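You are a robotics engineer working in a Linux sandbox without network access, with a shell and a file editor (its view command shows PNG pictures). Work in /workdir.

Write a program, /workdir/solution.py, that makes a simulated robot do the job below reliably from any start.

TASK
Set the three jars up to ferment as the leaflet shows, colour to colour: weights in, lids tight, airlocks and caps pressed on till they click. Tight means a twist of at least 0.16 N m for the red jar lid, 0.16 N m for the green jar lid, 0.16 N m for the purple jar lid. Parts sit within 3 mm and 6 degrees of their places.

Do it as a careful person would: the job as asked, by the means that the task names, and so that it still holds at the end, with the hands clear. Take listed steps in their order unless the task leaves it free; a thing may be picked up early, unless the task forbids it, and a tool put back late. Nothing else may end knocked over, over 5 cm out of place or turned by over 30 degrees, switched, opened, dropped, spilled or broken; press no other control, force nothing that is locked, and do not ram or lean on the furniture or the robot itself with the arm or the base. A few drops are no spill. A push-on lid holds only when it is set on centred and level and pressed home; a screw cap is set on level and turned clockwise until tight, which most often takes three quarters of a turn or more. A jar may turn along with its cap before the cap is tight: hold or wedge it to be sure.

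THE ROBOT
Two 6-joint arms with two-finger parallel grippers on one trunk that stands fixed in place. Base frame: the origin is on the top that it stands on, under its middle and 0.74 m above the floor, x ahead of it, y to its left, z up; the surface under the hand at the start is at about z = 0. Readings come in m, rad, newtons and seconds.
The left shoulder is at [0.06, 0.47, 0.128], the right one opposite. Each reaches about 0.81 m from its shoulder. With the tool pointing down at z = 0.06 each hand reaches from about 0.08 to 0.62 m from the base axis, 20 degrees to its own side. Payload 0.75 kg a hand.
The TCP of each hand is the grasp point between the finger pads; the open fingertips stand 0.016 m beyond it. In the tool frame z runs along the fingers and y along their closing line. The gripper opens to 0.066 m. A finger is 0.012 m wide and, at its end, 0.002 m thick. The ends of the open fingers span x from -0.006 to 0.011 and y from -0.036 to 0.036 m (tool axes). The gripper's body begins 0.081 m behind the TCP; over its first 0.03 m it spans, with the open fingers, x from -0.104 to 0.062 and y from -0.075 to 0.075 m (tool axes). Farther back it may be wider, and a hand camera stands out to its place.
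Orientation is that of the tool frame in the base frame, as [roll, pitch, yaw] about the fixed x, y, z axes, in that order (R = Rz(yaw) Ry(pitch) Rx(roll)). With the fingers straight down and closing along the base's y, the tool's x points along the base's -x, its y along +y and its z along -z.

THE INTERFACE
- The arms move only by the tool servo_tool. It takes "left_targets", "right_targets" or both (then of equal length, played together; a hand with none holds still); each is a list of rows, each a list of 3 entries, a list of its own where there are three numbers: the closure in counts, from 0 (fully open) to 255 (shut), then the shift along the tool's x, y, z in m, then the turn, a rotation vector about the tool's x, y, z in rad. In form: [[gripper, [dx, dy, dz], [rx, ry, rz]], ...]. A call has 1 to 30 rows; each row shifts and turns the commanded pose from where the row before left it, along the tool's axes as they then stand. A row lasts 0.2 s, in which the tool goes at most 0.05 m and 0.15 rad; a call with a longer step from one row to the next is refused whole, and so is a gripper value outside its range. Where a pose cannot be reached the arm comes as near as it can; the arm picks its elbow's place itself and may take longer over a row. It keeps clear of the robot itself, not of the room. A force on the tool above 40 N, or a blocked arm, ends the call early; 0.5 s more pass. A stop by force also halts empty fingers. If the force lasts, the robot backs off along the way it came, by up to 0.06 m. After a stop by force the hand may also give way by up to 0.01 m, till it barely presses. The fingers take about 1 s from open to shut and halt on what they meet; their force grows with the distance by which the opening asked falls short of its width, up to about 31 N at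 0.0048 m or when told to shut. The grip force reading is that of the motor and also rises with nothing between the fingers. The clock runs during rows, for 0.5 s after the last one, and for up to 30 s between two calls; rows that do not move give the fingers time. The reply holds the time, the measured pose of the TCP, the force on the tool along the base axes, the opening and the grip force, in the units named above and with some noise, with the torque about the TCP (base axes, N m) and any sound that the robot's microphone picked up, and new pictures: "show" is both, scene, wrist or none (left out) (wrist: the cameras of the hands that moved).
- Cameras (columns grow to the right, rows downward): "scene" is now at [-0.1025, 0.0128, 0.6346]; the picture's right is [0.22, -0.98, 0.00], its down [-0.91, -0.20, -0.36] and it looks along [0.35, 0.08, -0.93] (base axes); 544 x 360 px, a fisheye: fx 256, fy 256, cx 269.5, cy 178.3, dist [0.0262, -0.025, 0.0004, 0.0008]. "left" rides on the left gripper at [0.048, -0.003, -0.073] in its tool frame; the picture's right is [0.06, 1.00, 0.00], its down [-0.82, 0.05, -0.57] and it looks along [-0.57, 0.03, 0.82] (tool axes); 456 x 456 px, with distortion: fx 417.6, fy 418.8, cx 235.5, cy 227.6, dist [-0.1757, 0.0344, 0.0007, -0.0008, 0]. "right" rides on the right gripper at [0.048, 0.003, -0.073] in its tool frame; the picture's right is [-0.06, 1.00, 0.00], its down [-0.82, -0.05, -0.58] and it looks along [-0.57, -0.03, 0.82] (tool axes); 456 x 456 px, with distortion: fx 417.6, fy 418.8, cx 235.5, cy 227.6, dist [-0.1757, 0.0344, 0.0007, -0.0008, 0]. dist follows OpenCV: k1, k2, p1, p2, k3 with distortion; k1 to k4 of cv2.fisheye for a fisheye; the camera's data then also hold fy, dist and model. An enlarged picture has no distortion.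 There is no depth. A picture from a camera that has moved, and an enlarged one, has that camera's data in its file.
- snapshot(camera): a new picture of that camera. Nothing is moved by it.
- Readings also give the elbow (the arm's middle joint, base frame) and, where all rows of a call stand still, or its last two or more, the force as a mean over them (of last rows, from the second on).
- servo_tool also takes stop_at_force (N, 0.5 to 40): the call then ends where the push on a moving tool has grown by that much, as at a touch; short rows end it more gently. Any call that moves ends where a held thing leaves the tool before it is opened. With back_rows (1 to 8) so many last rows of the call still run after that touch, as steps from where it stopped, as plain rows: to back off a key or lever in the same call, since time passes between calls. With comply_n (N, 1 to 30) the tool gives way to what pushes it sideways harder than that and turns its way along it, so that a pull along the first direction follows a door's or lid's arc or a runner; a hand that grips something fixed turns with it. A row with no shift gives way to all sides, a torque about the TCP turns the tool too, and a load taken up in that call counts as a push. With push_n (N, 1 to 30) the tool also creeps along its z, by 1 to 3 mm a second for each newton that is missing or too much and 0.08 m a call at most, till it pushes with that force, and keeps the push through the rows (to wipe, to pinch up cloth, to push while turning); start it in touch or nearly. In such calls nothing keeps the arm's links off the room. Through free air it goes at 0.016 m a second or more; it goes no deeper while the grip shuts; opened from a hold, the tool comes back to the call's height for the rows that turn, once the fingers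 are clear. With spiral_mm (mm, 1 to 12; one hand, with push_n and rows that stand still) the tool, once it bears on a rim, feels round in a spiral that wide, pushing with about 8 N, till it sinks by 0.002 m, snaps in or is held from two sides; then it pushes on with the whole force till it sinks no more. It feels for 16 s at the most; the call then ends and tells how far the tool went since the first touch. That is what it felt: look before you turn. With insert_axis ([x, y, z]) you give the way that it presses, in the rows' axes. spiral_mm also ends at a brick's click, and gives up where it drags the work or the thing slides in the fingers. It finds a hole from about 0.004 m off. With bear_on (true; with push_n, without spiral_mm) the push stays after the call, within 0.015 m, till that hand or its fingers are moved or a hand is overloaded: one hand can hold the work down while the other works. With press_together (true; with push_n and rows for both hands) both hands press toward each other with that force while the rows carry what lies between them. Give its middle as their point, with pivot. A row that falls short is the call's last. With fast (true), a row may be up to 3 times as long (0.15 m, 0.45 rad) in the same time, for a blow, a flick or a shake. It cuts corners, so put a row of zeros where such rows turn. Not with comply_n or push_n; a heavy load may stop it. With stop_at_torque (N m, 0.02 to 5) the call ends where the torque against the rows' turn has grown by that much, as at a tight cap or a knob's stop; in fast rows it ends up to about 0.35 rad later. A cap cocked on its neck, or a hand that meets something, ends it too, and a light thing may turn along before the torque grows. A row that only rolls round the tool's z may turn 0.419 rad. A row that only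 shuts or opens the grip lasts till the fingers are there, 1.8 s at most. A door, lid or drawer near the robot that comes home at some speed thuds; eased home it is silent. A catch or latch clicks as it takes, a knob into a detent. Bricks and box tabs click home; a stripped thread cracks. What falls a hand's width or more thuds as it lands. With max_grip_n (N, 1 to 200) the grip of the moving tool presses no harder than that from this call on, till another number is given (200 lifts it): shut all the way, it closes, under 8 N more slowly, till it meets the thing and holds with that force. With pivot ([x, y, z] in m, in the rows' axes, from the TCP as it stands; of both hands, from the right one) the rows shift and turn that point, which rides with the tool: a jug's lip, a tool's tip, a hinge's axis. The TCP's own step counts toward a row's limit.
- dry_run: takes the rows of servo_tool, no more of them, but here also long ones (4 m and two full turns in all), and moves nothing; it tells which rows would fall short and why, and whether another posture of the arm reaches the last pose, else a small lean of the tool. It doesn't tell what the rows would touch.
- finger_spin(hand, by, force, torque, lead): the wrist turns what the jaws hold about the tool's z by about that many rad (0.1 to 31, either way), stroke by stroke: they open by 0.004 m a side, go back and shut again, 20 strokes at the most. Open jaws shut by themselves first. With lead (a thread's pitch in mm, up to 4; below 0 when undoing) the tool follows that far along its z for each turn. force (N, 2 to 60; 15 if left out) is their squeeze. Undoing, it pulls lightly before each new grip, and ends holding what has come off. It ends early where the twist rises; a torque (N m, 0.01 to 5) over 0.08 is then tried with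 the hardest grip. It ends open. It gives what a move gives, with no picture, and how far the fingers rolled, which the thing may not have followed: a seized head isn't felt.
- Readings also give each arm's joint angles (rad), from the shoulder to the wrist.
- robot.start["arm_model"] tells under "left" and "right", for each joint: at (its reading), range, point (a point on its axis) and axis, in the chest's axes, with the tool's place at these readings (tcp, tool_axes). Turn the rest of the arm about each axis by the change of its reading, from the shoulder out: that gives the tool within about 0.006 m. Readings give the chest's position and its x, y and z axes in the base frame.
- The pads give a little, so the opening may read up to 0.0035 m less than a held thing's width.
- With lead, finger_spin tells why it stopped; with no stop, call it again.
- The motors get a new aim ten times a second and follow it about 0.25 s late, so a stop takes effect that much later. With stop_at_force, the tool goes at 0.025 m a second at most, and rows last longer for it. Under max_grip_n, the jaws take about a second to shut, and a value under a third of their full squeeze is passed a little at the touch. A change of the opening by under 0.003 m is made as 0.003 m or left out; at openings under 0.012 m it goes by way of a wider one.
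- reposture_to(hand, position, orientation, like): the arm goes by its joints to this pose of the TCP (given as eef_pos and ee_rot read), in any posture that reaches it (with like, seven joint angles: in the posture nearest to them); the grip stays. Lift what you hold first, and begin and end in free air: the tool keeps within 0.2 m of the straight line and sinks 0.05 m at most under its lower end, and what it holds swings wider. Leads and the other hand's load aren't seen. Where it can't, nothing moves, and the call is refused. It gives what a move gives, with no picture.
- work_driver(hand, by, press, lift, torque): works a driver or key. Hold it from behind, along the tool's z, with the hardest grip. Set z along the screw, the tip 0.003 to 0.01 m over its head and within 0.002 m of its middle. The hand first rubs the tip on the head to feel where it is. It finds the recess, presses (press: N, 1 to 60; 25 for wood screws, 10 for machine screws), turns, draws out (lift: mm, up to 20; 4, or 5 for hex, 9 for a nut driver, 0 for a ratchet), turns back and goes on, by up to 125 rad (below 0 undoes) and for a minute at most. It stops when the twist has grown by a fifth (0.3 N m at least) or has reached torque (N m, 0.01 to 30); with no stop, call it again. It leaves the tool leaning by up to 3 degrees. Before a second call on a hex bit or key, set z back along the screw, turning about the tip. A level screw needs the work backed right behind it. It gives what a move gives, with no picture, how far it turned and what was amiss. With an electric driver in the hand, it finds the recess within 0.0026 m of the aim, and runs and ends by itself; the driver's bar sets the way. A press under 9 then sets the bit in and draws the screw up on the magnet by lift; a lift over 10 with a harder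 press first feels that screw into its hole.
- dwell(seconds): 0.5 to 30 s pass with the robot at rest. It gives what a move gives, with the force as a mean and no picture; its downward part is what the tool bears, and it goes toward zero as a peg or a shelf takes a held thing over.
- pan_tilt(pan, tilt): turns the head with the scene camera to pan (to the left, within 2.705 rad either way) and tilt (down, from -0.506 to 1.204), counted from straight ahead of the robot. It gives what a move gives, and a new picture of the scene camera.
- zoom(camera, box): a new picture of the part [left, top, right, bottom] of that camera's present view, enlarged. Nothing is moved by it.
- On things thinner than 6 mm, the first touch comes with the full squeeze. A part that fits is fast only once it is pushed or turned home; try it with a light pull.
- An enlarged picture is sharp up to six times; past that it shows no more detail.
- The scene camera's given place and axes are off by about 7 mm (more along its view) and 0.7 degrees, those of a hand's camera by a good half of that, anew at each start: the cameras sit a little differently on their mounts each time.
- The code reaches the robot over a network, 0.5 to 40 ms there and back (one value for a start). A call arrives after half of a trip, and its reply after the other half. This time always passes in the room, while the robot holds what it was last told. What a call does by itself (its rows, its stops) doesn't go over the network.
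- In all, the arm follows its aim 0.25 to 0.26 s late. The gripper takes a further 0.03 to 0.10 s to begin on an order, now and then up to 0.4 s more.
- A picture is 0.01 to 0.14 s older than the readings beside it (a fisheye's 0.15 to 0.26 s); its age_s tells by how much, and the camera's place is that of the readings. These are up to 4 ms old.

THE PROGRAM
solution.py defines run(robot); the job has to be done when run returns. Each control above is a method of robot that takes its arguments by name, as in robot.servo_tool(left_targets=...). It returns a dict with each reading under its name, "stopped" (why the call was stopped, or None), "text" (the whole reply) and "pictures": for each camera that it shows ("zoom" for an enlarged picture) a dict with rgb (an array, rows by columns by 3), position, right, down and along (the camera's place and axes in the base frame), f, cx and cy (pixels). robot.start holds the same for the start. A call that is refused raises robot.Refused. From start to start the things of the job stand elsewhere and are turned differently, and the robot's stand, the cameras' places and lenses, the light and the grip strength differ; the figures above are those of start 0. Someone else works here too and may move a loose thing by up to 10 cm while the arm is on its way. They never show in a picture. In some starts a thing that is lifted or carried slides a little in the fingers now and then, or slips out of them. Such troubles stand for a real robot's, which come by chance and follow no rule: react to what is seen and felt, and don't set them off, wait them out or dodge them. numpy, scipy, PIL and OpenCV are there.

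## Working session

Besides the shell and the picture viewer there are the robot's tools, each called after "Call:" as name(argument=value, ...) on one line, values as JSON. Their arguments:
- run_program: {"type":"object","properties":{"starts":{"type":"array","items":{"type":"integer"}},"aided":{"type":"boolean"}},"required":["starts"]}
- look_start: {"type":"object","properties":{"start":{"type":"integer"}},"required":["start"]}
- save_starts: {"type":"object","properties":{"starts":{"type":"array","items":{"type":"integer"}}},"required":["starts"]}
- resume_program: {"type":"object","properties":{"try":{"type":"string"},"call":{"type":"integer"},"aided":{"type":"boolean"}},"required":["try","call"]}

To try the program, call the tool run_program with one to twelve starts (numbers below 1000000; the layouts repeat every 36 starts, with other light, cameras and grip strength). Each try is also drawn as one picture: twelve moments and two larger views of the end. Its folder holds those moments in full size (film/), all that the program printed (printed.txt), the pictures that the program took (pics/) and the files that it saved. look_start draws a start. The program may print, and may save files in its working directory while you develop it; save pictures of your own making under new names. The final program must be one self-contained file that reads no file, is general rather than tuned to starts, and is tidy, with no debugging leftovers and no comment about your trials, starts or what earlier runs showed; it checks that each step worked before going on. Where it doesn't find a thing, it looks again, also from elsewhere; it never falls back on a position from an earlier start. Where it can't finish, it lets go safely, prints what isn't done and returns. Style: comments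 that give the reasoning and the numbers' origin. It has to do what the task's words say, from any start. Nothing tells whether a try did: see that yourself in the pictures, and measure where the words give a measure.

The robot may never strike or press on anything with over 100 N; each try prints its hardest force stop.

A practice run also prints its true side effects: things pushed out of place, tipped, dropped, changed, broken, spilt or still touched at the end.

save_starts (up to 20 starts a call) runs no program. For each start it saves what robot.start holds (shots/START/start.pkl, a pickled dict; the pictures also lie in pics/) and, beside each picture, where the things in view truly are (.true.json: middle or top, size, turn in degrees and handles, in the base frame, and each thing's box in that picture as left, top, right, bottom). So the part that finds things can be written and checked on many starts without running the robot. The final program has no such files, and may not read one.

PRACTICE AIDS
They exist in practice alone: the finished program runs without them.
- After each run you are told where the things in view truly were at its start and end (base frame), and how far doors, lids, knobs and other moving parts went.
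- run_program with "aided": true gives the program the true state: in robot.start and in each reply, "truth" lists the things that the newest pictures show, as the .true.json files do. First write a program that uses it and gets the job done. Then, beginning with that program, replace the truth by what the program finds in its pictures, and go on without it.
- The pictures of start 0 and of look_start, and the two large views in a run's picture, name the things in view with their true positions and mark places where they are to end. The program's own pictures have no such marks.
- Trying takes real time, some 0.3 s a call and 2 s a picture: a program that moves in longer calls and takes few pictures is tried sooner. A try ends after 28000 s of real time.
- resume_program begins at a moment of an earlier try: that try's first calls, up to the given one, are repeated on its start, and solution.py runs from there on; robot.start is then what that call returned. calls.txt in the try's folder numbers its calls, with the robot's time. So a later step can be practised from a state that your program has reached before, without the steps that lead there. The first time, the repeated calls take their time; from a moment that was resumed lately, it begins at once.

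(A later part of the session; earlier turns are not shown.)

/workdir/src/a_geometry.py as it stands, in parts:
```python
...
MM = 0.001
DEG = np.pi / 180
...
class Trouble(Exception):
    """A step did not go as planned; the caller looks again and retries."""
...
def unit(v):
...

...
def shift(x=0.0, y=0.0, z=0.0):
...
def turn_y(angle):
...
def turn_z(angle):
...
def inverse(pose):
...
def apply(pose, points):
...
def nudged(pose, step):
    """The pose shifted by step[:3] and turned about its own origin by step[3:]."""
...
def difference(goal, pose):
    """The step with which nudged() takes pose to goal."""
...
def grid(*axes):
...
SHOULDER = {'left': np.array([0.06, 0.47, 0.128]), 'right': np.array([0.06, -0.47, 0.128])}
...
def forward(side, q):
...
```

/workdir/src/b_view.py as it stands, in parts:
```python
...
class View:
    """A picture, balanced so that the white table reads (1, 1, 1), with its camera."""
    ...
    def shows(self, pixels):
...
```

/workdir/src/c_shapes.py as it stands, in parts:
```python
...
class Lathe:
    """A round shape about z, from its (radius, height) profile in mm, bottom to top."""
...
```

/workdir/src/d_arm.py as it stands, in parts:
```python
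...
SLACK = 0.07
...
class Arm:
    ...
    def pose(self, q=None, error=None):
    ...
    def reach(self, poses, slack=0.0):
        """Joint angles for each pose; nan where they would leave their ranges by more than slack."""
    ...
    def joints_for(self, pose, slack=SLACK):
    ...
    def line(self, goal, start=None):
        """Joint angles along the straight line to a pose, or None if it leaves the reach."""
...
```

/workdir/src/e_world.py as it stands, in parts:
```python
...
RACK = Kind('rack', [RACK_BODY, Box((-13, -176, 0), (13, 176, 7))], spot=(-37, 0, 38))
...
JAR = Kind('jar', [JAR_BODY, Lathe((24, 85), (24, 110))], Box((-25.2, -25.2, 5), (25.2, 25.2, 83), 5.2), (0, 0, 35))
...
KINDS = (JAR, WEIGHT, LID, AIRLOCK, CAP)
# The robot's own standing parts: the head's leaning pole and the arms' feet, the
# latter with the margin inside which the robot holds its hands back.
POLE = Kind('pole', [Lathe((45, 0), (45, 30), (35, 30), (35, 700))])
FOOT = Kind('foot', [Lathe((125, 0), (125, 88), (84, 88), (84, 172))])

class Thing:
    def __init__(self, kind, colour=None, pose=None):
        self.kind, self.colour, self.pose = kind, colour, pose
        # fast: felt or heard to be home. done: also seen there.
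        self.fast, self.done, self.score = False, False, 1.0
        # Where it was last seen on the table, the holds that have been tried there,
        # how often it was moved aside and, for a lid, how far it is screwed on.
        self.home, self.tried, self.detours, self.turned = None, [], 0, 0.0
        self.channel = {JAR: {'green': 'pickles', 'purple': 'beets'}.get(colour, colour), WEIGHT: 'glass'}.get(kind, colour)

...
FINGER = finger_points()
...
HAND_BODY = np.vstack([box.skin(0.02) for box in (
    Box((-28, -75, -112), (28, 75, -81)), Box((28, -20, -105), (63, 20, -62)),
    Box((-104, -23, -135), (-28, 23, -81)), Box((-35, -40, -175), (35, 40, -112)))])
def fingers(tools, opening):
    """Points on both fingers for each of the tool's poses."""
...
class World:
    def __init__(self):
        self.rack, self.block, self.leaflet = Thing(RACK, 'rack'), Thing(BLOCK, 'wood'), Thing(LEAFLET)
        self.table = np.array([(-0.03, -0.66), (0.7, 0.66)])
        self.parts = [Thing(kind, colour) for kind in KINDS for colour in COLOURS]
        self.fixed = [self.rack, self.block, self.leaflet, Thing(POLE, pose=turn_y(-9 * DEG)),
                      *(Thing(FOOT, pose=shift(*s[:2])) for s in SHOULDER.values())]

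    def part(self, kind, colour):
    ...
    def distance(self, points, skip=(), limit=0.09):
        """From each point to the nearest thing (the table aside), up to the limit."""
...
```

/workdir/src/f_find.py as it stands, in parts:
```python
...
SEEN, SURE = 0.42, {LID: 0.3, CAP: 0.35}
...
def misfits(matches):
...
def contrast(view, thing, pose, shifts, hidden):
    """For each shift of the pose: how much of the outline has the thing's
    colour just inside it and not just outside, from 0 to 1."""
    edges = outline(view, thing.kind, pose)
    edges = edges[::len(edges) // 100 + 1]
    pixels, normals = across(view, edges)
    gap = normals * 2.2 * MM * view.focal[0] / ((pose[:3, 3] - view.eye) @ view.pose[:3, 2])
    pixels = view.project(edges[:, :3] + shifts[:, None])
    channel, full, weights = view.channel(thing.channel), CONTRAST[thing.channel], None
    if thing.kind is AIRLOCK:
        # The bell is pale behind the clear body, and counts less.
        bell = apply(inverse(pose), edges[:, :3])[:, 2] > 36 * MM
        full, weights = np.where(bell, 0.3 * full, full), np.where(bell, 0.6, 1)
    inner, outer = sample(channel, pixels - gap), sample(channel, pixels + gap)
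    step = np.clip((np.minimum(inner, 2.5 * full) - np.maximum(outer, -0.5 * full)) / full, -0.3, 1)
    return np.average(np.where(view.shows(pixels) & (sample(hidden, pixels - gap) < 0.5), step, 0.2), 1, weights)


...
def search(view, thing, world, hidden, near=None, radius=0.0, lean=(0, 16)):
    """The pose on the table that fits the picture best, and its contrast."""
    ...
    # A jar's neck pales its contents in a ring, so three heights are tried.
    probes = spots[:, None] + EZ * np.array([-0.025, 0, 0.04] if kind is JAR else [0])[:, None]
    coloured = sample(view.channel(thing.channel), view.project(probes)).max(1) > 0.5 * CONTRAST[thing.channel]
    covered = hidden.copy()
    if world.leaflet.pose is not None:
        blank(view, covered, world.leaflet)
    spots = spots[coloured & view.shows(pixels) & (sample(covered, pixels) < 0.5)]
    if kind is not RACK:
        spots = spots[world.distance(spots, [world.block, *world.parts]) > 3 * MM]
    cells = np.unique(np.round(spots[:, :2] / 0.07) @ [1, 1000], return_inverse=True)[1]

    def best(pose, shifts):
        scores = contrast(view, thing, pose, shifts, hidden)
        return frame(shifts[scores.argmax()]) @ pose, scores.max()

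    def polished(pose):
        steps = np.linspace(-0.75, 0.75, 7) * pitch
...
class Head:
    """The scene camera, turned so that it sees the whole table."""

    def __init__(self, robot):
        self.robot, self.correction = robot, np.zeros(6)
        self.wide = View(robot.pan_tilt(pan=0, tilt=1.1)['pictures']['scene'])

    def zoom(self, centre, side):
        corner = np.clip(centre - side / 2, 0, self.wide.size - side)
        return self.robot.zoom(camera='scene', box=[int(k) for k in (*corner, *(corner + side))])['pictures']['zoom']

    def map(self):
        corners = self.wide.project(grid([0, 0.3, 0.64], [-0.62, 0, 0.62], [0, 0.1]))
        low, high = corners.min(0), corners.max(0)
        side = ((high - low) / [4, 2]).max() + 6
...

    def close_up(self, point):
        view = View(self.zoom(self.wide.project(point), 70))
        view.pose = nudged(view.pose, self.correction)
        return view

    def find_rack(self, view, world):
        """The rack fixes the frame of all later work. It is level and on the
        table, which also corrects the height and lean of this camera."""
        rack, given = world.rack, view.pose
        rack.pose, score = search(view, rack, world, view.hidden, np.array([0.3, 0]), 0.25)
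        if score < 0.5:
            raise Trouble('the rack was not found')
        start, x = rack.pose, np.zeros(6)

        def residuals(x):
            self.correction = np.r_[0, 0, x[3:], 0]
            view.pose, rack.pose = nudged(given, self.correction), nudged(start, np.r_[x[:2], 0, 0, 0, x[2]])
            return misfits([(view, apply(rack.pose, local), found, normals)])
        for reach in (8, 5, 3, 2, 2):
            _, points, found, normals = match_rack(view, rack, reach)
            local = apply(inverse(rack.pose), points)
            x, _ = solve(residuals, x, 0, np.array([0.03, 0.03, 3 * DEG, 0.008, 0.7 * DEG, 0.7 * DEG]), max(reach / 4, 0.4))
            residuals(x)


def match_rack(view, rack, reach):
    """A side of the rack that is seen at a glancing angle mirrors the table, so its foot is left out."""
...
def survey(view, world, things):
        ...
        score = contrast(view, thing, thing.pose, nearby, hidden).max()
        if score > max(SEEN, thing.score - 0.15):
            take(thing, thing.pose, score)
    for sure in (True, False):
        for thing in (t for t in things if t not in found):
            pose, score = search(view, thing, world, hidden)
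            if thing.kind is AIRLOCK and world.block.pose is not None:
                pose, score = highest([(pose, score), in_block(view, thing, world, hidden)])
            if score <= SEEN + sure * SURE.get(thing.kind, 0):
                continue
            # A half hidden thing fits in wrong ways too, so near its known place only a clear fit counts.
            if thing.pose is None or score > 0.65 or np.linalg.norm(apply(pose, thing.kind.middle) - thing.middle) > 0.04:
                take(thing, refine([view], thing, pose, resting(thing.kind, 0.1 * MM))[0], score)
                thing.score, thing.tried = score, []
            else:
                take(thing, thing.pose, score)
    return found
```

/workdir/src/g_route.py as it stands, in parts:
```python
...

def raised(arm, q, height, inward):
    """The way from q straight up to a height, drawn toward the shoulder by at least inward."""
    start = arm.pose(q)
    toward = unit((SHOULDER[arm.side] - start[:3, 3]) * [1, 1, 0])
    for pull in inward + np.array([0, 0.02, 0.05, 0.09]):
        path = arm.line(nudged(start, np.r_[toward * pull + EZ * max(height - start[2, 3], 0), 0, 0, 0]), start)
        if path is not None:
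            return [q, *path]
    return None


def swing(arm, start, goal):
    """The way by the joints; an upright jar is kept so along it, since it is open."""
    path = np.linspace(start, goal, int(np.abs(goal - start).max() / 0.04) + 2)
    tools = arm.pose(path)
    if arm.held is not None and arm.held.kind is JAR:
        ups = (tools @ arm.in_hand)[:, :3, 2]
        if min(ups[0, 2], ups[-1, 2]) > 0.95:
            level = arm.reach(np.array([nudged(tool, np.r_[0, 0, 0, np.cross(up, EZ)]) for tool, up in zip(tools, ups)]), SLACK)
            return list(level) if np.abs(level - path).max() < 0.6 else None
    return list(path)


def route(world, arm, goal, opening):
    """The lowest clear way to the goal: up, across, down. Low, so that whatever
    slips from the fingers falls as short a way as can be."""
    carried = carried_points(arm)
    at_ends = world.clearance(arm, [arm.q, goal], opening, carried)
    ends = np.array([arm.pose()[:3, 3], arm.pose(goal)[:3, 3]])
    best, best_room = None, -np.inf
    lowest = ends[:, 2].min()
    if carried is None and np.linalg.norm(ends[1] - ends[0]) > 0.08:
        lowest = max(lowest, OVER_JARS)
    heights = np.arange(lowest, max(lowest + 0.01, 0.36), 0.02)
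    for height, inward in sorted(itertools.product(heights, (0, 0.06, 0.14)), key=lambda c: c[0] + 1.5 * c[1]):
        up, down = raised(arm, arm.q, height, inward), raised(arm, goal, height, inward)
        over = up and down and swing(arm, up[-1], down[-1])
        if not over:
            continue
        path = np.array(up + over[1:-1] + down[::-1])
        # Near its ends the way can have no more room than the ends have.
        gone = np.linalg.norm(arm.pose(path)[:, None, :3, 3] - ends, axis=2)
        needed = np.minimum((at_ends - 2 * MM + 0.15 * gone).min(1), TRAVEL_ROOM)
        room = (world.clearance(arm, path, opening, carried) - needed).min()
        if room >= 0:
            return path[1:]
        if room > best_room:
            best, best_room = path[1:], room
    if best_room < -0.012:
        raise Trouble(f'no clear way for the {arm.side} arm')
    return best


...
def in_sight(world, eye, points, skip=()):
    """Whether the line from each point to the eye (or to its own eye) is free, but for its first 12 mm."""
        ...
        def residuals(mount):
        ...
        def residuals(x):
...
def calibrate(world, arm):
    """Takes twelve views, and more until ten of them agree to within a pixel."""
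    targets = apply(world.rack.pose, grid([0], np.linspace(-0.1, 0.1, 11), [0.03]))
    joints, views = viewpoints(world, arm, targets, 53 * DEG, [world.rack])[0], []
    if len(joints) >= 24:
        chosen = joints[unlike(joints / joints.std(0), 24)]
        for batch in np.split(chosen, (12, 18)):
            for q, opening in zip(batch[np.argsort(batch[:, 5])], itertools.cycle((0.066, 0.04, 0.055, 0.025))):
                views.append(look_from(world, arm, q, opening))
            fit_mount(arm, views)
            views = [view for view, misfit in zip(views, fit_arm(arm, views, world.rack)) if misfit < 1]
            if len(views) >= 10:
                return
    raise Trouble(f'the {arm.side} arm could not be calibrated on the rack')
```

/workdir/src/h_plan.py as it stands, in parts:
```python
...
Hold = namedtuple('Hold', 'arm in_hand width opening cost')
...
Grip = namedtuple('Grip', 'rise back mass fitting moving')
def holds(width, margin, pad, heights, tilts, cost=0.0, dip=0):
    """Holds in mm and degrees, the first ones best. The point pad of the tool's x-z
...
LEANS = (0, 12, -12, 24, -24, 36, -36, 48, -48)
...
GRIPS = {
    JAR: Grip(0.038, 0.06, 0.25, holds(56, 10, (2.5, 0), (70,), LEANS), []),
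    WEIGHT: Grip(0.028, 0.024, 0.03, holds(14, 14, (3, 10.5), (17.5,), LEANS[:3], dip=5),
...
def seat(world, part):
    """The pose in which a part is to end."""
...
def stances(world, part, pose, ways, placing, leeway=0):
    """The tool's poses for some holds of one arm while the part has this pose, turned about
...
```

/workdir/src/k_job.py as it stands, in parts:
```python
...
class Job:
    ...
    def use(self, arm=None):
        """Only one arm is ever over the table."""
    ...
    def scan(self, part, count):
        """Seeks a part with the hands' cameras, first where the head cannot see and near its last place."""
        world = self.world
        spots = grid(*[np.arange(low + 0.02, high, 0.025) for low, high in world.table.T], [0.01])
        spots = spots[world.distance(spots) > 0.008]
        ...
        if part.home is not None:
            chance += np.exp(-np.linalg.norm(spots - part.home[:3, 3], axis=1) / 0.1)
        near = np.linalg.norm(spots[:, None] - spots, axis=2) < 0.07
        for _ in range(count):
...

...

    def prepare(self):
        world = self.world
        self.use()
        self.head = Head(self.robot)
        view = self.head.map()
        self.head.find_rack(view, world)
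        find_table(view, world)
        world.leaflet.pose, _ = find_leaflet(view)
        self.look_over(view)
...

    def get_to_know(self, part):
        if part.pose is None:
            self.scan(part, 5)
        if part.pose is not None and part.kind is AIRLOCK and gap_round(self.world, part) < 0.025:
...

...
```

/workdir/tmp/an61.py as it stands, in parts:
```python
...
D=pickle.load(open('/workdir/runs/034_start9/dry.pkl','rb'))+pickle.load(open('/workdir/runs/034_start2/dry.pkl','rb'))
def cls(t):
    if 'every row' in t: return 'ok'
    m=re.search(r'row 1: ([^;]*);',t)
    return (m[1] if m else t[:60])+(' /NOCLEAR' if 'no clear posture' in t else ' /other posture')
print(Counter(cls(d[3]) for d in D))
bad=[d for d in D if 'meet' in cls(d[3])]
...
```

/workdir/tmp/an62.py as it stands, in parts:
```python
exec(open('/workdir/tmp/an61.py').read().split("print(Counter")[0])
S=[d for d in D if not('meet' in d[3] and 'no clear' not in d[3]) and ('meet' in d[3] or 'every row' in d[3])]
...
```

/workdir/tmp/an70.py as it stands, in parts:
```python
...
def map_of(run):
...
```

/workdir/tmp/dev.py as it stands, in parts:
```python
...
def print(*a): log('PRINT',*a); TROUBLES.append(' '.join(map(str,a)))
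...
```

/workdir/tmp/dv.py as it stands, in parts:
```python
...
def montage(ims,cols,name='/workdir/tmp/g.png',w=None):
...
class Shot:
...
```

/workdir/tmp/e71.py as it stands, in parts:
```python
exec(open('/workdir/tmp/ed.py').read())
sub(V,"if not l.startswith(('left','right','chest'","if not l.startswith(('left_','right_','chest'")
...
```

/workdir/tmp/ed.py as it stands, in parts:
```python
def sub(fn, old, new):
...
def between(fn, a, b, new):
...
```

```bash
cd /workdir && cat > tmp/an72.py <<'E'
exec(open('/workdir/tmp/an61.py').read().split("print(Counter")[0])
S=[d for d in D if not('meet' in d[3] and 'no clear' not in d[3]) and ('meet' in d[3] or 'every row' in d[3])]
y=np.array(['meet' in d[3] for d in S]); print(len(S),y.sum())
F=[];B=[]
for d in S:
    T=forward(d[0],d[1]); o=SHOULDER[d[0]]*[1,1,0]; F.append(fingers(T[None],0.066)[0]-o); B.append(apply(T,HAND_BODY)-o)
F=np.array(F);B=np.array(B); ims=[]
for P in (F,B):
    im=np.full((780,520,3),255,np.uint8)
    for k in range(0,260,20): cv2.line(im,(k*3,0),(k*3,780),(220,220,220)); cv2.line(im,(0,780-k*3),(520,780-k*3),(220,220,220)); cv2.putText(im,str(k),(0,778-k*3),0,0.4,0); cv2.putText(im,str(k),(k*3,778),0,0.4,0)
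    r=np.hypot(P[...,0],P[...,1])*1000; z=P[...,2]*1000
    for a,b in zip(r[~y].ravel(),z[~y].ravel()): cv2.circle(im,(int(a*3),int(780-b*3)),1,(0,160,0),-1)
    ims.append(im)
montage(ims,2)
print(D[0][3]); print([d[3] for d in S if 'meet' in d[3]][0])
old=Lathe((105,0),(105,60),(70,80),(70,170))
P=np.concatenate([F,B],1); c=old.distance(P.reshape(-1,3)).reshape(len(P),-1); nf=F.shape[1]
for i in np.flatnonzero(y&(c.min(1)>0.003)&(c.min(1)<0.05)):
    k=c[i].argmin(); p=P[i,k]*1000; loc=(FINGER[k%len(FINGER)] if k<nf else HAND_BODY[k-nf])*1000
    print(S[i][0][0],'F' if k<nf else 'B',loc.round(),'c %.0f'%(c[i,k]*1000),'r %.0f z %.0f az %.0f'%(np.hypot(*p[:2]),p[2],np.arctan2(p[1],p[0])/DEG),'waist %.0f'%(S[i][1][0]/DEG),'fing %.0f'%(c[i,:nf].min()*1000),re.search(r'short by [^;:]*',S[i][3])[0][:30])
E
python tmp/an72.py
```

```text
1740 110
left hand would fall short: row 1 (row 1: joint 6 at its end (1 is at the shoulder); short by 0.018 m and 0.192 rad; no clear posture reaches the last pose from here; it does with the tool turned by [-0.209, -0.017, -0.14] rad about the base axes)
left hand would fall short: row 1 (row 1: the arm would meet the robot's body; short by 0.037 m and 0.14 rad; no clear posture reaches the last pose from here)
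l F [13.  9.  1.] c 4 r 109 z 61 az 46 waist 64 fing 4 short by 0.037 m and 0.14 rad
l F [-4.  2. 16.] c 6 r 8 z 176 az -54 waist 12 fing 6 short by 0.009 m and 0.035 rad
l B [-28.  75. -81.] c 16 r 109 z 76 az -22 waist -30 fing 16 short by 0.018 m and 0.052 rad
l B [  28.  -75. -112.] c 15 r 85 z 152 az 4 waist 7 fing 16 short by 0.012 m and 0.052 rad
l F [10.  2. 16.] c 7 r 103 z 69 az -68 waist -33 fing 7 short by 0.021 m and 0.14 rad
l F [-4.  2. 16.] c 17 r 113 z 75 az -35 waist -39 fing 17 short by 0.013 m and 0.087 rad
l B [-104.  -23.  -99.] c 4 r 105 z 65 az -51 waist -24 fing 60 short by 0.023 m and 0.175 rad
r B [ 63. -20. -62.] c 7 r 110 z 65 az 101 waist 90 fing 31 short by 0.009 m and 0.035 rad
r F [-26.  37. -68.] c 7 r 109 z 66 az -11 waist -33 fing 7 short by 0.034 m and 0.227 rad
r F [ 16.  16. -14.] c 3 r 108 z 59 az 30 waist 18 fing 3 short by 0.067 m and 0.192 rad
r F [-17.  20. -24.] c 14 r 116 z 70 az -4 waist -35 fing 14 short by 0.011 m and 0.087 rad
r F [-22.  28. -45.] c 10 r 80 z 148 az -35 waist -31 fing 10 short by 0.007 m and 0.087 rad
r B [-104.  -23.  -99.] c 5 r 110 z 60 az 39 waist 47 fing 50 short by 0.029 m and 0.087 rad
r F [10.  2. 16.] c 6 r 111 z 21 az -19 waist -14 fing 6 short by 0.065 m and 0.279 rad
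r F [-4.  2. 16.] c 5 r 110 z 27 az 14 waist 15 fing 5 short by 0.069 m and 0.349 rad
r F [ 3.  2. 16.] c 18 r 109 z 78 az 15 waist 12 fing 18 short by 0.01 m and 0.052 rad
r F [-26.  37. -68.] c 7 r 77 z 153 az 75 waist 67 fing 7 short by 0.011 m and 0.035 rad
r F [ 21.  33. -56.] c 3 r 106 z 63 az 55 waist 86 fing 3 short by 0.066 m and 0.471 rad
r B [-104.   23.  -99.] c 17 r 113 z 75 az 57 waist 45 fing 96 short by 0.012 m and 0.07 rad
r B [-28.  75. -96.] c 8 r 107 z 68 az -30 waist -6 fing 24 short by 0.029 m and 0.192 rad
r F [ 18.  24. -34.] c 5 r 110 z 39 az 27 waist 47 fing 5 short by 0.058 m and 0.314 rad
r B [  -9.   75. -112.] c 6 r 76 z 152 az -71 waist -97 fing 14 short by 0.013 m and 0.052 rad
l F [10.  2. 16.] c 12 r 117 z 61 az 34 waist 25 fing 12 short by 0.012 m and 0.07 rad
l B [ 28. -75. -81.] c 13 r 83 z 134 az 30 waist -1 fing 15 short by 0.015 m and 0.087 rad
l F [-4.  2. 16.] c 21 r 110 z 82 az -24 waist -41 fing 21 short by 0.004 m and 0.035 rad
l F [-4.  2. 16.] c 5 r 103 z 67 az -68 waist -103 fing 5 short by 0.026 m and 0.192 rad
l F [-4.  2. 16.] c 13 r 117 z 63 az 45 waist 65 fing 13 short by 0.02 m and 0.122 rad
l B [ 63.   7. -62.] c 6 r 75 z 173 az 84 waist 83 fing 7 short by 0.025 m and 0.105 rad
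l B [ 63.  20. -62.] c 5 r 110 z 60 az -20 waist -65 fing 48 short by 0.032 m and 0.105 rad
l F [ -2.  33. -56.] c 15 r 118 z 68 az 88 waist 66 fing 15 short by 0.004 m and 0.017 rad
l F [ 17.  18. -19.] c 6 r 111 z 61 az 48 waist 18 fing 6 short by 0.035 m and 0.175 rad
l B [-104.  -23.  -99.] c 11 r 108 z 71 az -62 waist -64 fing 92 short by 0.018 m and 0.087 rad
l F [-9.  9.  1.] c 4 r 109 z 58 az 93 waist 105 fing 4 short by 0.065 m and 0.175 rad
l B [-28. -75. -81.] c 12 r 117 z 63 az -44 waist -10 fing 21 short by 0.159 m and 1.222 rad
l F [-4.  0. 16.] c 6 r 90 z 76 az 40 waist 53 fing 6 short by 0.015 m and 0.087 rad
r F [10.  2. 16.] c 18 r 88 z 91 az -44 waist -32 fing 18 short by 0.004 m and 0.017 rad
r B [  9.  75. -81.] c 8 r 113 z 62 az 6 waist 32 fing 15 short by 0.025 m and 0.157 rad
r F [ 17.  20. -24.] c 17 r 122 z 57 az -14 waist -45 fing 17 short by 0.016 m and 0.052 rad
r B [ 28.  75. -81.] c 11 r 109 z 71 az 50 waist 62 fing 14 short by 0.063 m and 0.471 rad
r F [-4.  0. 16.] c 23 r 113 z 82 az -115 waist -119 fing 23 short by 0.012 m and 0.105 rad
r B [-28.  75. -81.] c 4 r 74 z 153 az 25 waist 8 fing 9 short by 0.018 m and 0.175 rad
r F [ 22.  37. -68.] c 4 r 74 z 166 az 27 waist 8 fing 4 short by 0.005 m and 0.035 rad
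```

View /workdir/tmp/g.png

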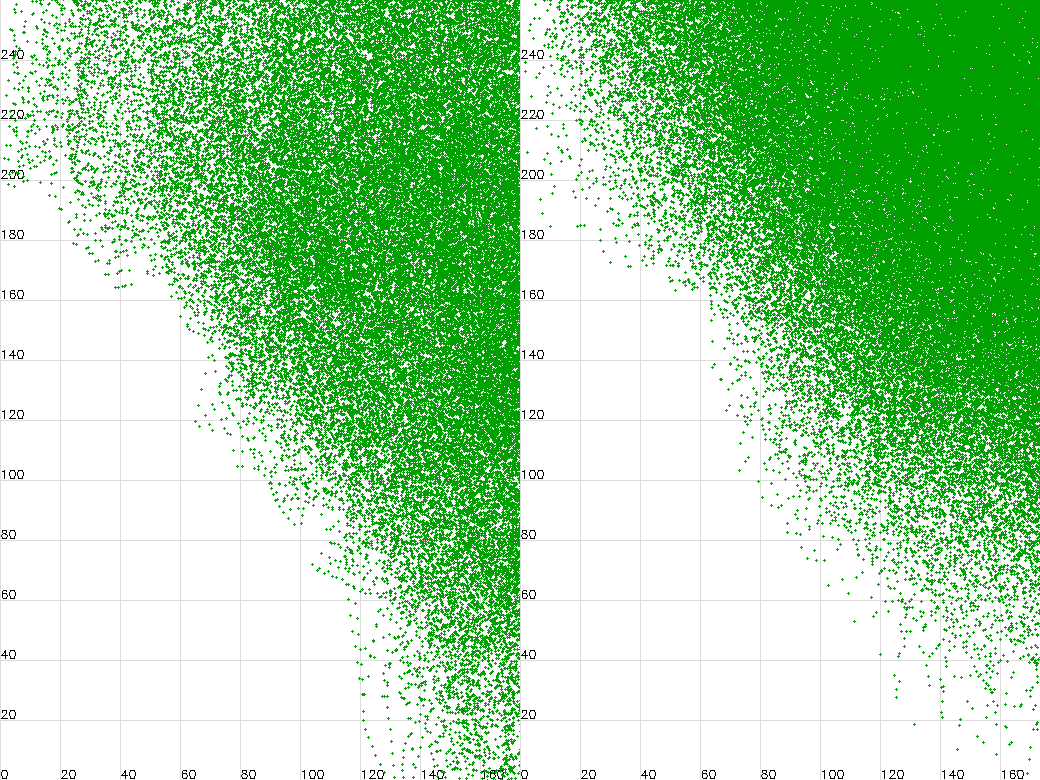

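```bash
cd /workdir && cat > tmp/an73.py <<'E'
exec(open('/workdir/tmp/dv.py').read())
T=pickle.load(open('/workdir/runs/035_start2/trace.pkl','rb'))
for t in T:
    if 126<=t[0]<=131: print(t[0],t[2],t[3])
for n in (11,14,17,19):
    s=Shot('035_2',n); a=s.arm; w=s.world; a.hold=Hold(a,*a.hold[1:]); part=a.held
    tools,costs,joints=(r[0] for r in stances(w,part,seat(w,part),[a.hold._replace(in_hand=a.in_hand)],True,1))
    print(n,'q',a.q,costs)
    for tool,c in zip(tools,costs):
        if c<np.inf:
            g=a.joints_for(shift(z=0.038)@tool)
            try:
                p=np.array(route(w,a,g,0.056)); print('  ',c.round(2),g,'min q2',p[:,2].min().round(2),'q4',p[:,4].min().round(2),len(p),'max z',a.pose(p)[:,2,3].max().round(3))
            except Trouble as e: print('  ',c.round(2),g,e)
import glob
for f in sorted(glob.glob('/workdir/runs/03[025]_*/trace.pkl')):
    for t in pickle.load(open(f,'rb')):
        if t[4] and 'force' in t[4]: print(f[14:26],t[0],np.array(t[2])[[0,1,3,4,5,6]],t[3])
E
python tmp/an73.py; sed -n 127,130p runs/035_start2/calls.txt | cut -c1-200
```

```text
126 [0.257, 0.581, 0.0, 1.342, 0.674, 1.035, -1.389] [-1.3, -0.7, -13.1]
127 [0.257, 0.581, 0.0, 1.34, 0.672, 1.037, -1.389] [-0.2, -1.7, -13.2]
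128 [0.616, 0.597, 0.0, 0.857, 0.49, 1.272, -0.883] [-23.7, 16.1, -13.7]
129 [1.004, 0.716, 0.0, 0.731, 0.361, 1.171, -0.599] [-18.2, 26.7, -12.0]
131 [0.691, 0.616, 0.0, 1.241, -0.599, 1.463, 1.929] [2.7, -4.2, 2.6]
11 q [-0.26  0.58  1.34 -0.67  1.04  1.39] [ inf  inf  inf 0.52]
   0.52 [-1.    0.71  0.97 -0.41  0.95  0.7 ] min q2 0.58 q4 0.95 40 max z 0.217
14 q [-0.7   0.64  1.24  0.59  1.45  1.17] [ inf 0.63  inf  inf]
   0.63 [-0.99  0.69  1.03 -0.44  0.9  -2.44] no clear way for the left arm
17 q [-0.76  0.69  1.24  0.78  1.53 -2.05] [5.53  inf  inf 0.55]
   5.53 [-1.33  1.05  0.44  0.82  1.46 -1.39] min q2 0.44 q4 1.4 24 max z 0.139
   0.55 [-0.97  0.62  1.25 -0.78  0.65  1.04] no clear way for the left arm
19 q [-0.24  0.63  1.25 -0.63  1.46  1.89] [ inf  inf  inf 0.49]
   0.49 [-1.    0.7   0.99 -0.4   0.93  0.66] min q2 0.94 q4 0.93 38 max z 0.139
032_start12/ 699 [ 1.42  0.65  1.03 -0.9   1.1  -1.82] [0.7, -2.9, -1.5]
035_start2/t 129 [ 1.    0.72  0.73  0.36  1.17 -0.6 ] [-18.2, 26.7, -12.0]
035_start34/ 783 [ 1.15  0.6   0.85 -0.18  1.13 -2.83] [-1.2, 0.3, 0.9]
035_start34/ 821 [ 1.04  0.23  1.44 -0.13  0.89  0.23] [-3.5, -6.7, -4.2]
035_start9/t 826 [0.89 0.21 1.38 0.01 1.35 0.04] [-2.6, -3.9, -4.3]
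127 244.5 s servo_tool
128 249.2 s servo_tool
129 252.7 s servo_tool
130 253.7 s reposture_to
```

```bash
cd /workdir && cp -r src old/src_ctx8 && cat tmp/ed.py && cat tmp/an50.py && cat tmp/smoke.py | head -60
```

```text
def sub(fn, old, new):
    s=open(fn).read(); assert s.count(old)==1,(fn,old,s.count(old)); open(fn,'w').write(s.replace(old,new))
def between(fn, a, b, new):
    s=open(fn).read(); assert s.count(a)==1,(fn,a,s.count(a)); i=s.index(a); j=s.index(b,i) if b else len(s); open(fn,'w').write(s[:i]+new+s[j:])
A,B,C,D,W,F,G,H,I,J,K=['/workdir/src/'+n+'.py' for n in 'a_geometry b_view c_shapes d_arm e_world f_find g_route h_plan i_hands j_fit k_job'.split()]
V='/workdir/tmp/dev.py'
# offline plans on the saved maps
exec(open('/workdir/tmp/dv.py').read()); exec(open('/workdir/tmp/fake.py').read())
import os
start=pickle.load(open('/workdir/runs/012_start2/log.pkl','rb'))['start']
def world_of(s):
    g=sorted(glob.glob(f'/workdir/runs/03[1-9]_start{s}/s000.pkl'))
    if g:
        w=Shot(g[-1]).world
        for t in w.fixed+w.parts: t.detours=0; t.tried=[]
    else:
        w=World()
        for t,p in zip(w.fixed+w.parts,pickle.load(open(f'/workdir/tmp/poses{s}.pkl','rb'))): t.pose=p
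    W=[p for p in w.parts if p.kind is WEIGHT and p.pose is not None]
    for p,q in zip(W,sorted([p.pose for p in W],key=lambda T:-T[1,3])): p.pose=q
    return w
def hs(h):
    T=inverse(h.in_hand); return '%s%d/%d'%(h.arm.side[0],round(np.arctan2(T[0,2],-T[2,2])/DEG),round(h.opening/MM))
if __name__=='__main__':
  for s in [int(a) for a in sys.argv[1:]]:
    w=world_of(s); r=Fake(start); arms=[Arm(r,x) for x in SHOULDER]; out=[]; t0=time.time()
    for p in w.parts:
        if p.pose is None: continue
        t1=time.time(); c,h,sp=plan(w,arms,p)
        if c>2.5 or sp is not None: out.append(p.colour[0]+p.kind.name[0].upper()+':%.1f'%c+(hs(h) if h else '')+('' if sp is None else '>%.2f,%.2f'%tuple(apply(sp,p.kind.middle)[:2]))+('(%.0fs)'%(time.time()-t1) if time.time()-t1>3 else ''))
    print(s,'R%.2f,%.2f'%tuple(w.rack.pose[:2,3]),'%.0fs'%(time.time()-t0),' '.join(out),flush=True)
# runs solution.py offline on a layout with stubs for seeing: smoke.py START
import sys,os,pickle,tempfile,json
S=int(sys.argv[1]); os.chdir(tempfile.mkdtemp()); here=os.getcwd()
exec(compile(open('/workdir/solution.py').read(),'solution.py','exec')); exec(open('/workdir/tmp/fake.py').read())
L=pickle.load(open(f'/workdir/runs/012_start{S}/log.pkl','rb'))
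r=Fake(L['start']); _rep=r.reply; W=[0]; tiles=itertools.cycle(L['tiles'])
def rep():
    x=_rep(); x['pictures']={h:L['start']['pictures'][h] for h in SHOULDER}
    for h in SHOULDER:
        if r.w[h]<0.001: x[h+'_width']=W[0]
        x[h+'_wrist_torque']=[0,0,0.4 if JOB[0] and any(a.held and a.held.turned>9 for a in JOB[0].arms) else 0]
    x['text']='heard: snap' if B[0] else ''; B[0]=0; return x
r.reply=rep; B=[0]; TW=[0]
_st=r.servo_tool
def st(**k):
    x=_st(**k)
    if 'stop_at_torque' in k:
        TW[0]+=1
        if TW[0]%5==0: x['stopped']='torque'
    return x
r.servo_tool=st
r.pan_tilt=lambda **k: L['scene']; r.zoom=lambda **k: next(tiles)
_pk=pick
def pick(world,part,hold): W[0]=hold.width; return _pk(world,part,hold)
_bd=Arm.bear_down
def bd(s,t,p,f): B[0]=f>8; _bd(s,t,p,0)
Arm.bear_down=bd
_prep=Job.prepare
def prep(self):
    global refine,survey,sight,support,see_on_seat,find_in_hand
    _prep(self)
    refine=lambda views,thing,pose,*a,**k:(pose,1.0)
    sight=lambda world,views,part,*a,**k: part.pose
    see_on_seat=lambda w,v,p:p.pose; find_in_hand=lambda v,p,b,d:(b,0.7)
    support=lambda view,kind,pose,steps,gap: np.zeros(len(steps))+0.7
    Head.map=lambda s:None; survey=lambda v,w,things,*a:{t:1 for t in things if t.pose is not None}
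Job.prepare=prep
calibrate=lambda *a: None
shot=lambda *a,**k:''
Arm.lag=lambda s,q,way: np.zeros(6)
run(r); builtins.print(here+'/log.txt')
```

```bash
cd /workdir && cat > tmp/e80.py <<'E'
exec(open('/workdir/tmp/ed.py').read())
# ---- feet
sub(W,'''# The robot's own standing parts: the head's leaning pole and the arms' feet, the
# latter with the margin inside which the robot holds its hands back.''','''# The robot's own standing parts: the head's leaning pole and the arms' feet, the latter
# with the margin inside which the robot holds its hands back, but for the fingertips.''')
sub(W,"Lathe((125, 0), (125, 88), (84, 88), (84, 172))","Lathe((108, 0), (122, 55), (122, 85), (84, 92), (84, 172))")
sub(W,'''        self.fixed = [self.rack, self.block, self.leaflet, Thing(POLE, pose=turn_y(-9 * DEG)),
                      *(Thing(FOOT, pose=shift(*s[:2])) for s in SHOULDER.values())]''',
'''        self.feet = {side: Thing(FOOT, pose=shift(*shoulder[:2])) for side, shoulder in SHOULDER.items()}
        self.fixed = [self.rack, self.block, self.leaflet, Thing(POLE, pose=turn_y(-9 * DEG)), *self.feet.values()]''')
sub(W,'''        # Where it was last seen on the table, the holds that have been tried there,
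        # how often it was moved aside and, for a lid, how far it is screwed on.
        self.home, self.tried, self.detours, self.turned = None, [], 0, 0.0''',
'''        # Where it was last seen on the table, and where a bit of its colour showed.
        self.home, self.glimpse = None, None
        # The holds that have been tried, how often it was moved aside and, for a lid, how far it is screwed on.
        self.tried, self.detours, self.turned = [], 0, 0.0''')
sub(G,'''            if len(views) >= 10:
                return
''','''            if len(views) >= 10:
                world.feet[arm.side].pose = shift(*SHOULDER[arm.side][:2] + arm.error[10:12])
                return
''')
sub(F,"spots = spots[world.distance(spots, [world.block, *world.parts]) > 3 * MM]","spots = spots[world.distance(spots, [world.block, *world.feet.values(), *world.parts]) > 3 * MM]")
# ---- rack
sub(F,'''    gap = normals * 2.2 * MM * view.focal[0] / ((pose[:3, 3] - view.eye) @ view.pose[:3, 2])
''','''    # The rack is sought before the camera's height is corrected, so its size may be off by some per cent.
    gap = normals * (10 if thing.kind is RACK else 2.2) * MM * view.focal[0] / ((pose[:3, 3] - view.eye) @ view.pose[:3, 2])
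''')
sub(F,'''    """The scene camera, turned so that it sees the whole table."""

    def __init__(self, robot):
        self.robot, self.correction = robot, np.zeros(6)
        self.wide = View(robot.pan_tilt(pan=0, tilt=1.1)['pictures']['scene'])
''','''    """The scene camera, turned so that it sees the whole table."""

    def __init__(self, robot, pan, tilt):
        self.robot, self.correction = robot, np.zeros(6)
        self.wide = View(robot.pan_tilt(pan=pan, tilt=tilt)['pictures']['scene'])
''')
between(F,"    def close_up(self, point):","    def find_rack","")
sub(F,'''        table, which also corrects the height and lean of this camera."""''','''        table, which also corrects the height and lean of this camera. Returns whether it shows."""''')
sub(F,'''        if score < 0.5:
            raise Trouble('the rack was not found')
''','''        if score < 0.5:
            return False
''')
sub(F,"for reach in (8, 5, 3, 2, 2):","for reach in (20, 12, 8, 5, 3, 2, 2):")
sub(F,'''np.array([0.03, 0.03, 3 * DEG, 0.008, 0.7 * DEG, 0.7 * DEG]), max(reach / 4, 0.4))
            residuals(x)
''','''np.array([0.03, 0.03, 3 * DEG, 0.012, 0.7 * DEG, 0.7 * DEG]), max(reach / 4, 0.4))
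            misfit = np.median(np.abs(residuals(x)))
        return misfit < 1
''')
sub(K,'''    def prepare(self):
        world = self.world
        self.use()
        self.head = Head(self.robot)
        view = self.head.map()
        self.head.find_rack(view, world)
''','''    def first_map(self):
        for pan, tilt in ((0, 1.1), (0.15, 1.2), (-0.15, 1.0)):
            self.head = Head(self.robot, pan, tilt)
            view = self.head.map()
            if self.head.find_rack(view, self.world):
                return view
        raise Trouble('the rack was not found')

    def prepare(self):
        world = self.world
        self.use()
        view = self.first_map()
''')
# ---- scan
sub(F,'''            if score <= SEEN + sure * SURE.get(thing.kind, 0):
                continue
''','''            if score <= SEEN + sure * SURE.get(thing.kind, 0):
                thing.glimpse = pose
                continue
''')
between(K,'        """Seeks a part with the hands','        near = np.linalg','''        """Seeks a part with the hands' cameras: first where a bit of it may have shown, near its
        last place and where the head cannot see, though hardly behind the leaflet."""
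        world = self.world
        spots = grid(*[np.arange(low + 0.02, high, 0.02) for low, high in world.table.T], [0.005])
        spots = spots[world.distance(spots) > 0.005]
        chance = 0.05 + ~in_sight(world, self.head.wide.eye, spots, [world.leaflet, *world.feet.values()])
        for pose, weight, spread in ((part.glimpse, 4, 0.04), (part.home, 1, 0.1)):
            if pose is not None:
                chance += weight * np.exp(-np.linalg.norm(spots - apply(pose, part.kind.middle), axis=1) / spread)
''')
sub(K,"self.scan(part, 5)","self.scan(part, 15)")
# ---- routes
between(G,'def raised(','def route(','''def raised(arm, q, height, inward):
    """The way from q straight up to a height, drawn toward the shoulder by at least
    inward, and by so much more that the elbow does not get near to straight."""
    start = arm.pose(q)
    toward = unit((SHOULDER[arm.side] - start[:3, 3]) * [1, 1, 0])
    for pull in inward + np.array([0, 0.02, 0.05, 0.09]):
        path = arm.line(nudged(start, np.r_[toward * pull + EZ * max(height - start[2, 3], 0), 0, 0, 0]), start)
        if path is not None and path[-1, 2] > min(q[2] - 0.02, 1):
            return [q, *path]
    return None


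def swing(arm, start, goal):
    """The way by the joints. A jar is open, so it only goes round with the waist and turns
    about the vertical, by the wrist's roll and whatever is left over."""
    shares = np.linspace(0, 1, int(np.abs(goal - start).max() / 0.04) + 2)
    if arm.held is None or arm.held.kind is not JAR:
        return list(start + np.outer(shares, goal - start))
    waist = shift(*SHOULDER[arm.side]) @ turn_z(shares * (goal[0] - start[0])) @ shift(*-SHOULDER[arm.side])
    first, roll = arm.pose(start), np.r_[0, 0, 0, 0, 0, start[5] - goal[5]]
    rest = difference(inverse(waist[-1]) @ arm.pose(goal), nudged(first, roll))
    path = arm.reach(waist @ np.array([nudged(nudged(first, roll * share), rest * share) for share in shares]), SLACK)
    return list(path) if np.abs(np.diff(path, axis=0)).max() < 0.3 else None


''')
sub(G,"(0, 0.06, 0.14)","(0, 0.06, 0.14, 0.22)")
sub(H,"JAR: Grip(0.038, 0.06, 0.25, holds(56, 10, (2.5, 0), (70,), LEANS), []),","JAR: Grip(0.038, 0.06, 0.25, holds(56, 10, (2.5, 0), (70,), (0, 12, -12, 24, 36, 48, -24, -36, -48)), []),")
E
python tmp/e80.py && grep -n "close_up" -r src tmp/dev.py; cat > tmp/an74.py <<'E'
exec(open('/workdir/tmp/an70.py').read().split("if __name__")[0])
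rng=np.random.default_rng(0)
for run in sorted(glob.glob('/workdir/runs/03[025]_*')):
    try: v=map_of(run.split('/')[-1])
    except Exception as e: print(run,e); continue
    given=v.pose.copy(); out=[]
    for dz,yaw,pitch in ((0,0,0),(0.025,1.5,1),(-0.025,-1.5,-1)):
        w=World(); h=Head.__new__(Head); v.pose=nudged(given,np.r_[0,0,dz,0,pitch*DEG,yaw*DEG]); t=time.time()
        sc=search(v,w.rack,w,v.hidden,np.array([0.3,0]),0.25)[1]
        ok=h.find_rack(v,w); m=match_rack(v,w.rack,2)
        out.append('%s sc %.2f mis %.2f z %.0f tilt %.1f %.1f'%(ok,sc,np.median(np.abs(misfits([m]))),(v.pose[2,3]-given[2,3])/MM,h.correction[3]/DEG,h.correction[4]/DEG+pitch))
    print(run[14:],' | '.join(out),flush=True)
E
python tmp/an74.py; python tmp/an73.py | head -20
```

```text
030_start1 True sc 0.90 mis 0.16 z 9 tilt 0.7 1.2 | True sc 0.87 mis 0.15 z 9 tilt 0.6 1.2 | True sc 0.93 mis 0.15 z 8 tilt 0.8 1.1
030_start11 True sc 1.00 mis 0.17 z -8 tilt -0.0 0.3 | True sc 0.96 mis 0.18 z -7 tilt -0.0 0.3 | True sc 0.99 mis 0.17 z -8 tilt 0.0 0.3
030_start12 True sc 0.99 mis 0.31 z 16 tilt 0.0 0.7 | True sc 0.97 mis 0.30 z 16 tilt 0.0 0.7 | True sc 0.95 mis 0.30 z 15 tilt 0.2 0.6
030_start13 True sc 0.98 mis 0.18 z 1 tilt 0.3 0.0 | True sc 0.95 mis 0.17 z 1 tilt 0.3 0.1 | True sc 0.98 mis 0.16 z 0 tilt 0.4 -0.0
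030_start7 True sc 0.92 mis 0.18 z 1 tilt 0.2 0.7 | True sc 0.92 mis 0.19 z 1 tilt 0.1 0.7 | True sc 0.91 mis 0.18 z -0 tilt 0.3 0.6
030_start9 True sc 0.96 mis 0.17 z 6 tilt 0.4 0.6 | True sc 0.93 mis 0.16 z 6 tilt 0.3 0.6 | True sc 0.95 mis 0.17 z 5 tilt 0.4 0.5
032_start12 True sc 0.99 mis 0.19 z 15 tilt -0.3 0.5 | True sc 0.97 mis 0.20 z 15 tilt -0.2 0.4 | True sc 0.96 mis 0.20 z 14 tilt -0.2 0.4
032_start13 True sc 0.98 mis 0.14 z 3 tilt -0.1 0.1 | True sc 0.95 mis 0.14 z 3 tilt -0.1 0.2 | True sc 0.98 mis 0.14 z 3 tilt -0.0 0.1
032_start16 True sc 0.97 mis 0.27 z 2 tilt 0.9 0.5 | True sc 0.92 mis 0.25 z 2 tilt 0.8 0.5 | True sc 0.91 mis 0.26 z 1 tilt 1.0 0.4
032_start17 True sc 0.97 mis 0.22 z -3 tilt 0.3 1.0 | True sc 0.91 mis 0.21 z -3 tilt 0.3 0.9 | True sc 0.96 mis 0.20 z -3 tilt 0.4 0.9
032_start2 True sc 1.00 mis 0.22 z 4 tilt 0.4 0.4 | True sc 0.98 mis 0.21 z 5 tilt 0.5 0.5 | True sc 0.98 mis 0.22 z 4 tilt 0.4 0.4
032_start24 True sc 0.95 mis 0.12 z 3 tilt 0.5 0.2 | True sc 0.88 mis 0.12 z 3 tilt 0.5 0.3 | True sc 0.94 mis 0.12 z 2 tilt 0.6 0.2
032_start26 True sc 0.95 mis 0.17 z -2 tilt 0.5 0.6 | True sc 0.92 mis 0.19 z -1 tilt 0.5 0.7 | True sc 0.95 mis 0.17 z -2 tilt 0.6 0.6
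032_start28 True sc 1.00 mis 0.25 z 4 tilt -0.9 0.2 | True sc 0.99 mis 0.25 z 5 tilt -0.8 0.3 | True sc 0.97 mis 0.27 z 3 tilt -0.9 0.2
032_start7 True sc 0.92 mis 0.20 z 1 tilt 0.3 0.7 | True sc 0.91 mis 0.20 z 2 tilt 0.2 0.8 | True sc 0.92 mis 0.19 z -0 tilt 0.4 0.6
032_start9 True sc 0.96 mis 0.17 z 6 tilt 0.2 0.6 | True sc 0.92 mis 0.17 z 6 tilt 0.2 0.6 | True sc 0.95 mis 0.18 z 6 tilt 0.2 0.6
035_start0 True sc 0.96 mis 0.18 z -1 tilt -0.3 0.5 | True sc 0.95 mis 0.18 z -1 tilt -0.4 0.5 | True sc 0.96 mis 0.17 z -1 tilt -0.3 0.4
035_start10 True sc 0.99 mis 0.22 z -5 tilt 1.0 0.0 | True sc 0.93 mis 0.18 z -5 tilt 1.0 0.0 | True sc 0.95 mis 0.23 z -6 tilt 1.1 -0.1
035_start2 True sc 1.00 mis 0.17 z 5 tilt 0.5 0.5 | True sc 0.98 mis 0.17 z 5 tilt 0.5 0.5 | True sc 0.98 mis 0.17 z 5 tilt 0.5 0.4
035_start3 True sc 0.89 mis 0.17 z 1 tilt 0.5 0.3 | True sc 0.85 mis 0.16 z 1 tilt 0.5 0.4 | True sc 0.90 mis 0.18 z 0 tilt 0.5 0.3
035_start34 True sc 0.99 mis 0.16 z -2 tilt 0.3 0.7 | True sc 0.99 mis 0.15 z -0 tilt 0.3 0.8 | True sc 0.97 mis 0.15 z -3 tilt 0.4 0.6
035_start4 True sc 0.99 mis 0.30 z 2 tilt 0.0 0.7 | True sc 0.98 mis 0.32 z 3 tilt 0.1 0.7 | True sc 0.98 mis 0.30 z 1 tilt -0.0 0.6
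035_start5 True sc 1.00 mis 0.15 z -11 tilt -0.3 1.3 | True sc 0.82 mis 0.15 z -11 tilt -0.3 1.4 | True sc 0.98 mis 0.16 z -12 tilt -0.2 1.3
035_start6 True sc 0.99 mis 0.21 z -2 tilt 0.6 -0.0 | True sc 0.93 mis 0.22 z -1 tilt 0.6 0.0 | True sc 0.99 mis 0.20 z -2 tilt 0.7 -0.1
035_start8 True sc 0.98 mis 0.29 z 0 tilt 0.2 -0.1 | True sc 0.90 mis 0.29 z 1 tilt 0.1 0.0 | True sc 0.94 mis 0.29 z -0 tilt 0.3 -0.1
035_start9 True sc 0.96 mis 0.20 z 6 tilt 0.1 0.6 | True sc 0.93 mis 0.18 z 6 tilt 0.1 0.6 | True sc 0.95 mis 0.19 z 5 tilt 0.1 0.5
126 [0.257, 0.581, 0.0, 1.342, 0.674, 1.035, -1.389] [-1.3, -0.7, -13.1]
127 [0.257, 0.581, 0.0, 1.34, 0.672, 1.037, -1.389] [-0.2, -1.7, -13.2]
128 [0.616, 0.597, 0.0, 0.857, 0.49, 1.272, -0.883] [-23.7, 16.1, -13.7]
129 [1.004, 0.716, 0.0, 0.731, 0.361, 1.171, -0.599] [-18.2, 26.7, -12.0]
131 [0.691, 0.616, 0.0, 1.241, -0.599, 1.463, 1.929] [2.7, -4.2, 2.6]
11 q [-0.26  0.58  1.34 -0.67  1.04  1.39] [ inf  inf  inf 0.52]
   0.52 [-1.    0.71  0.97 -0.41  0.95  0.7 ] min q2 0.97 q4 0.95 38 max z 0.197
14 q [-0.7   0.64  1.24  0.59  1.45  1.17] [ inf 0.63  inf  inf]
   0.63 [-0.99  0.69  1.03 -0.44  0.9  -2.44] min q2 1.03 q4 0.71 108 max z 0.137
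17 q [-0.76  0.69  1.24  0.78  1.53 -2.05] [5.53  inf  inf 0.55]
   5.53 [-1.33  1.05  0.44  0.82  1.46 -1.39] min q2 0.44 q4 1.4 24 max z 0.139
   0.55 [-0.97  0.62  1.25 -0.78  0.65  1.04] min q2 1.15 q4 0.35 81 max z 0.139
19 q [-0.24  0.63  1.25 -0.63  1.46  1.89] [ inf  inf  inf 0.49]
   0.49 [-1.    0.7   0.99 -0.4   0.93  0.66] min q2 0.99 q4 0.92 38 max z 0.139
032_start12/ 699 [ 1.42  0.65  1.03 -0.9   1.1  -1.82] [0.7, -2.9, -1.5]
035_start2/t 129 [ 1.    0.72  0.73  0.36  1.17 -0.6 ] [-18.2, 26.7, -12.0]
035_start34/ 783 [ 1.15  0.6   0.85 -0.18  1.13 -2.83] [-1.2, 0.3, 0.9]
035_start34/ 821 [ 1.04  0.23  1.44 -0.13  0.89  0.23] [-3.5, -6.7, -4.2]
035_start9/t 826 [0.89 0.21 1.38 0.01 1.35 0.04] [-2.6, -3.9, -4.3]
```

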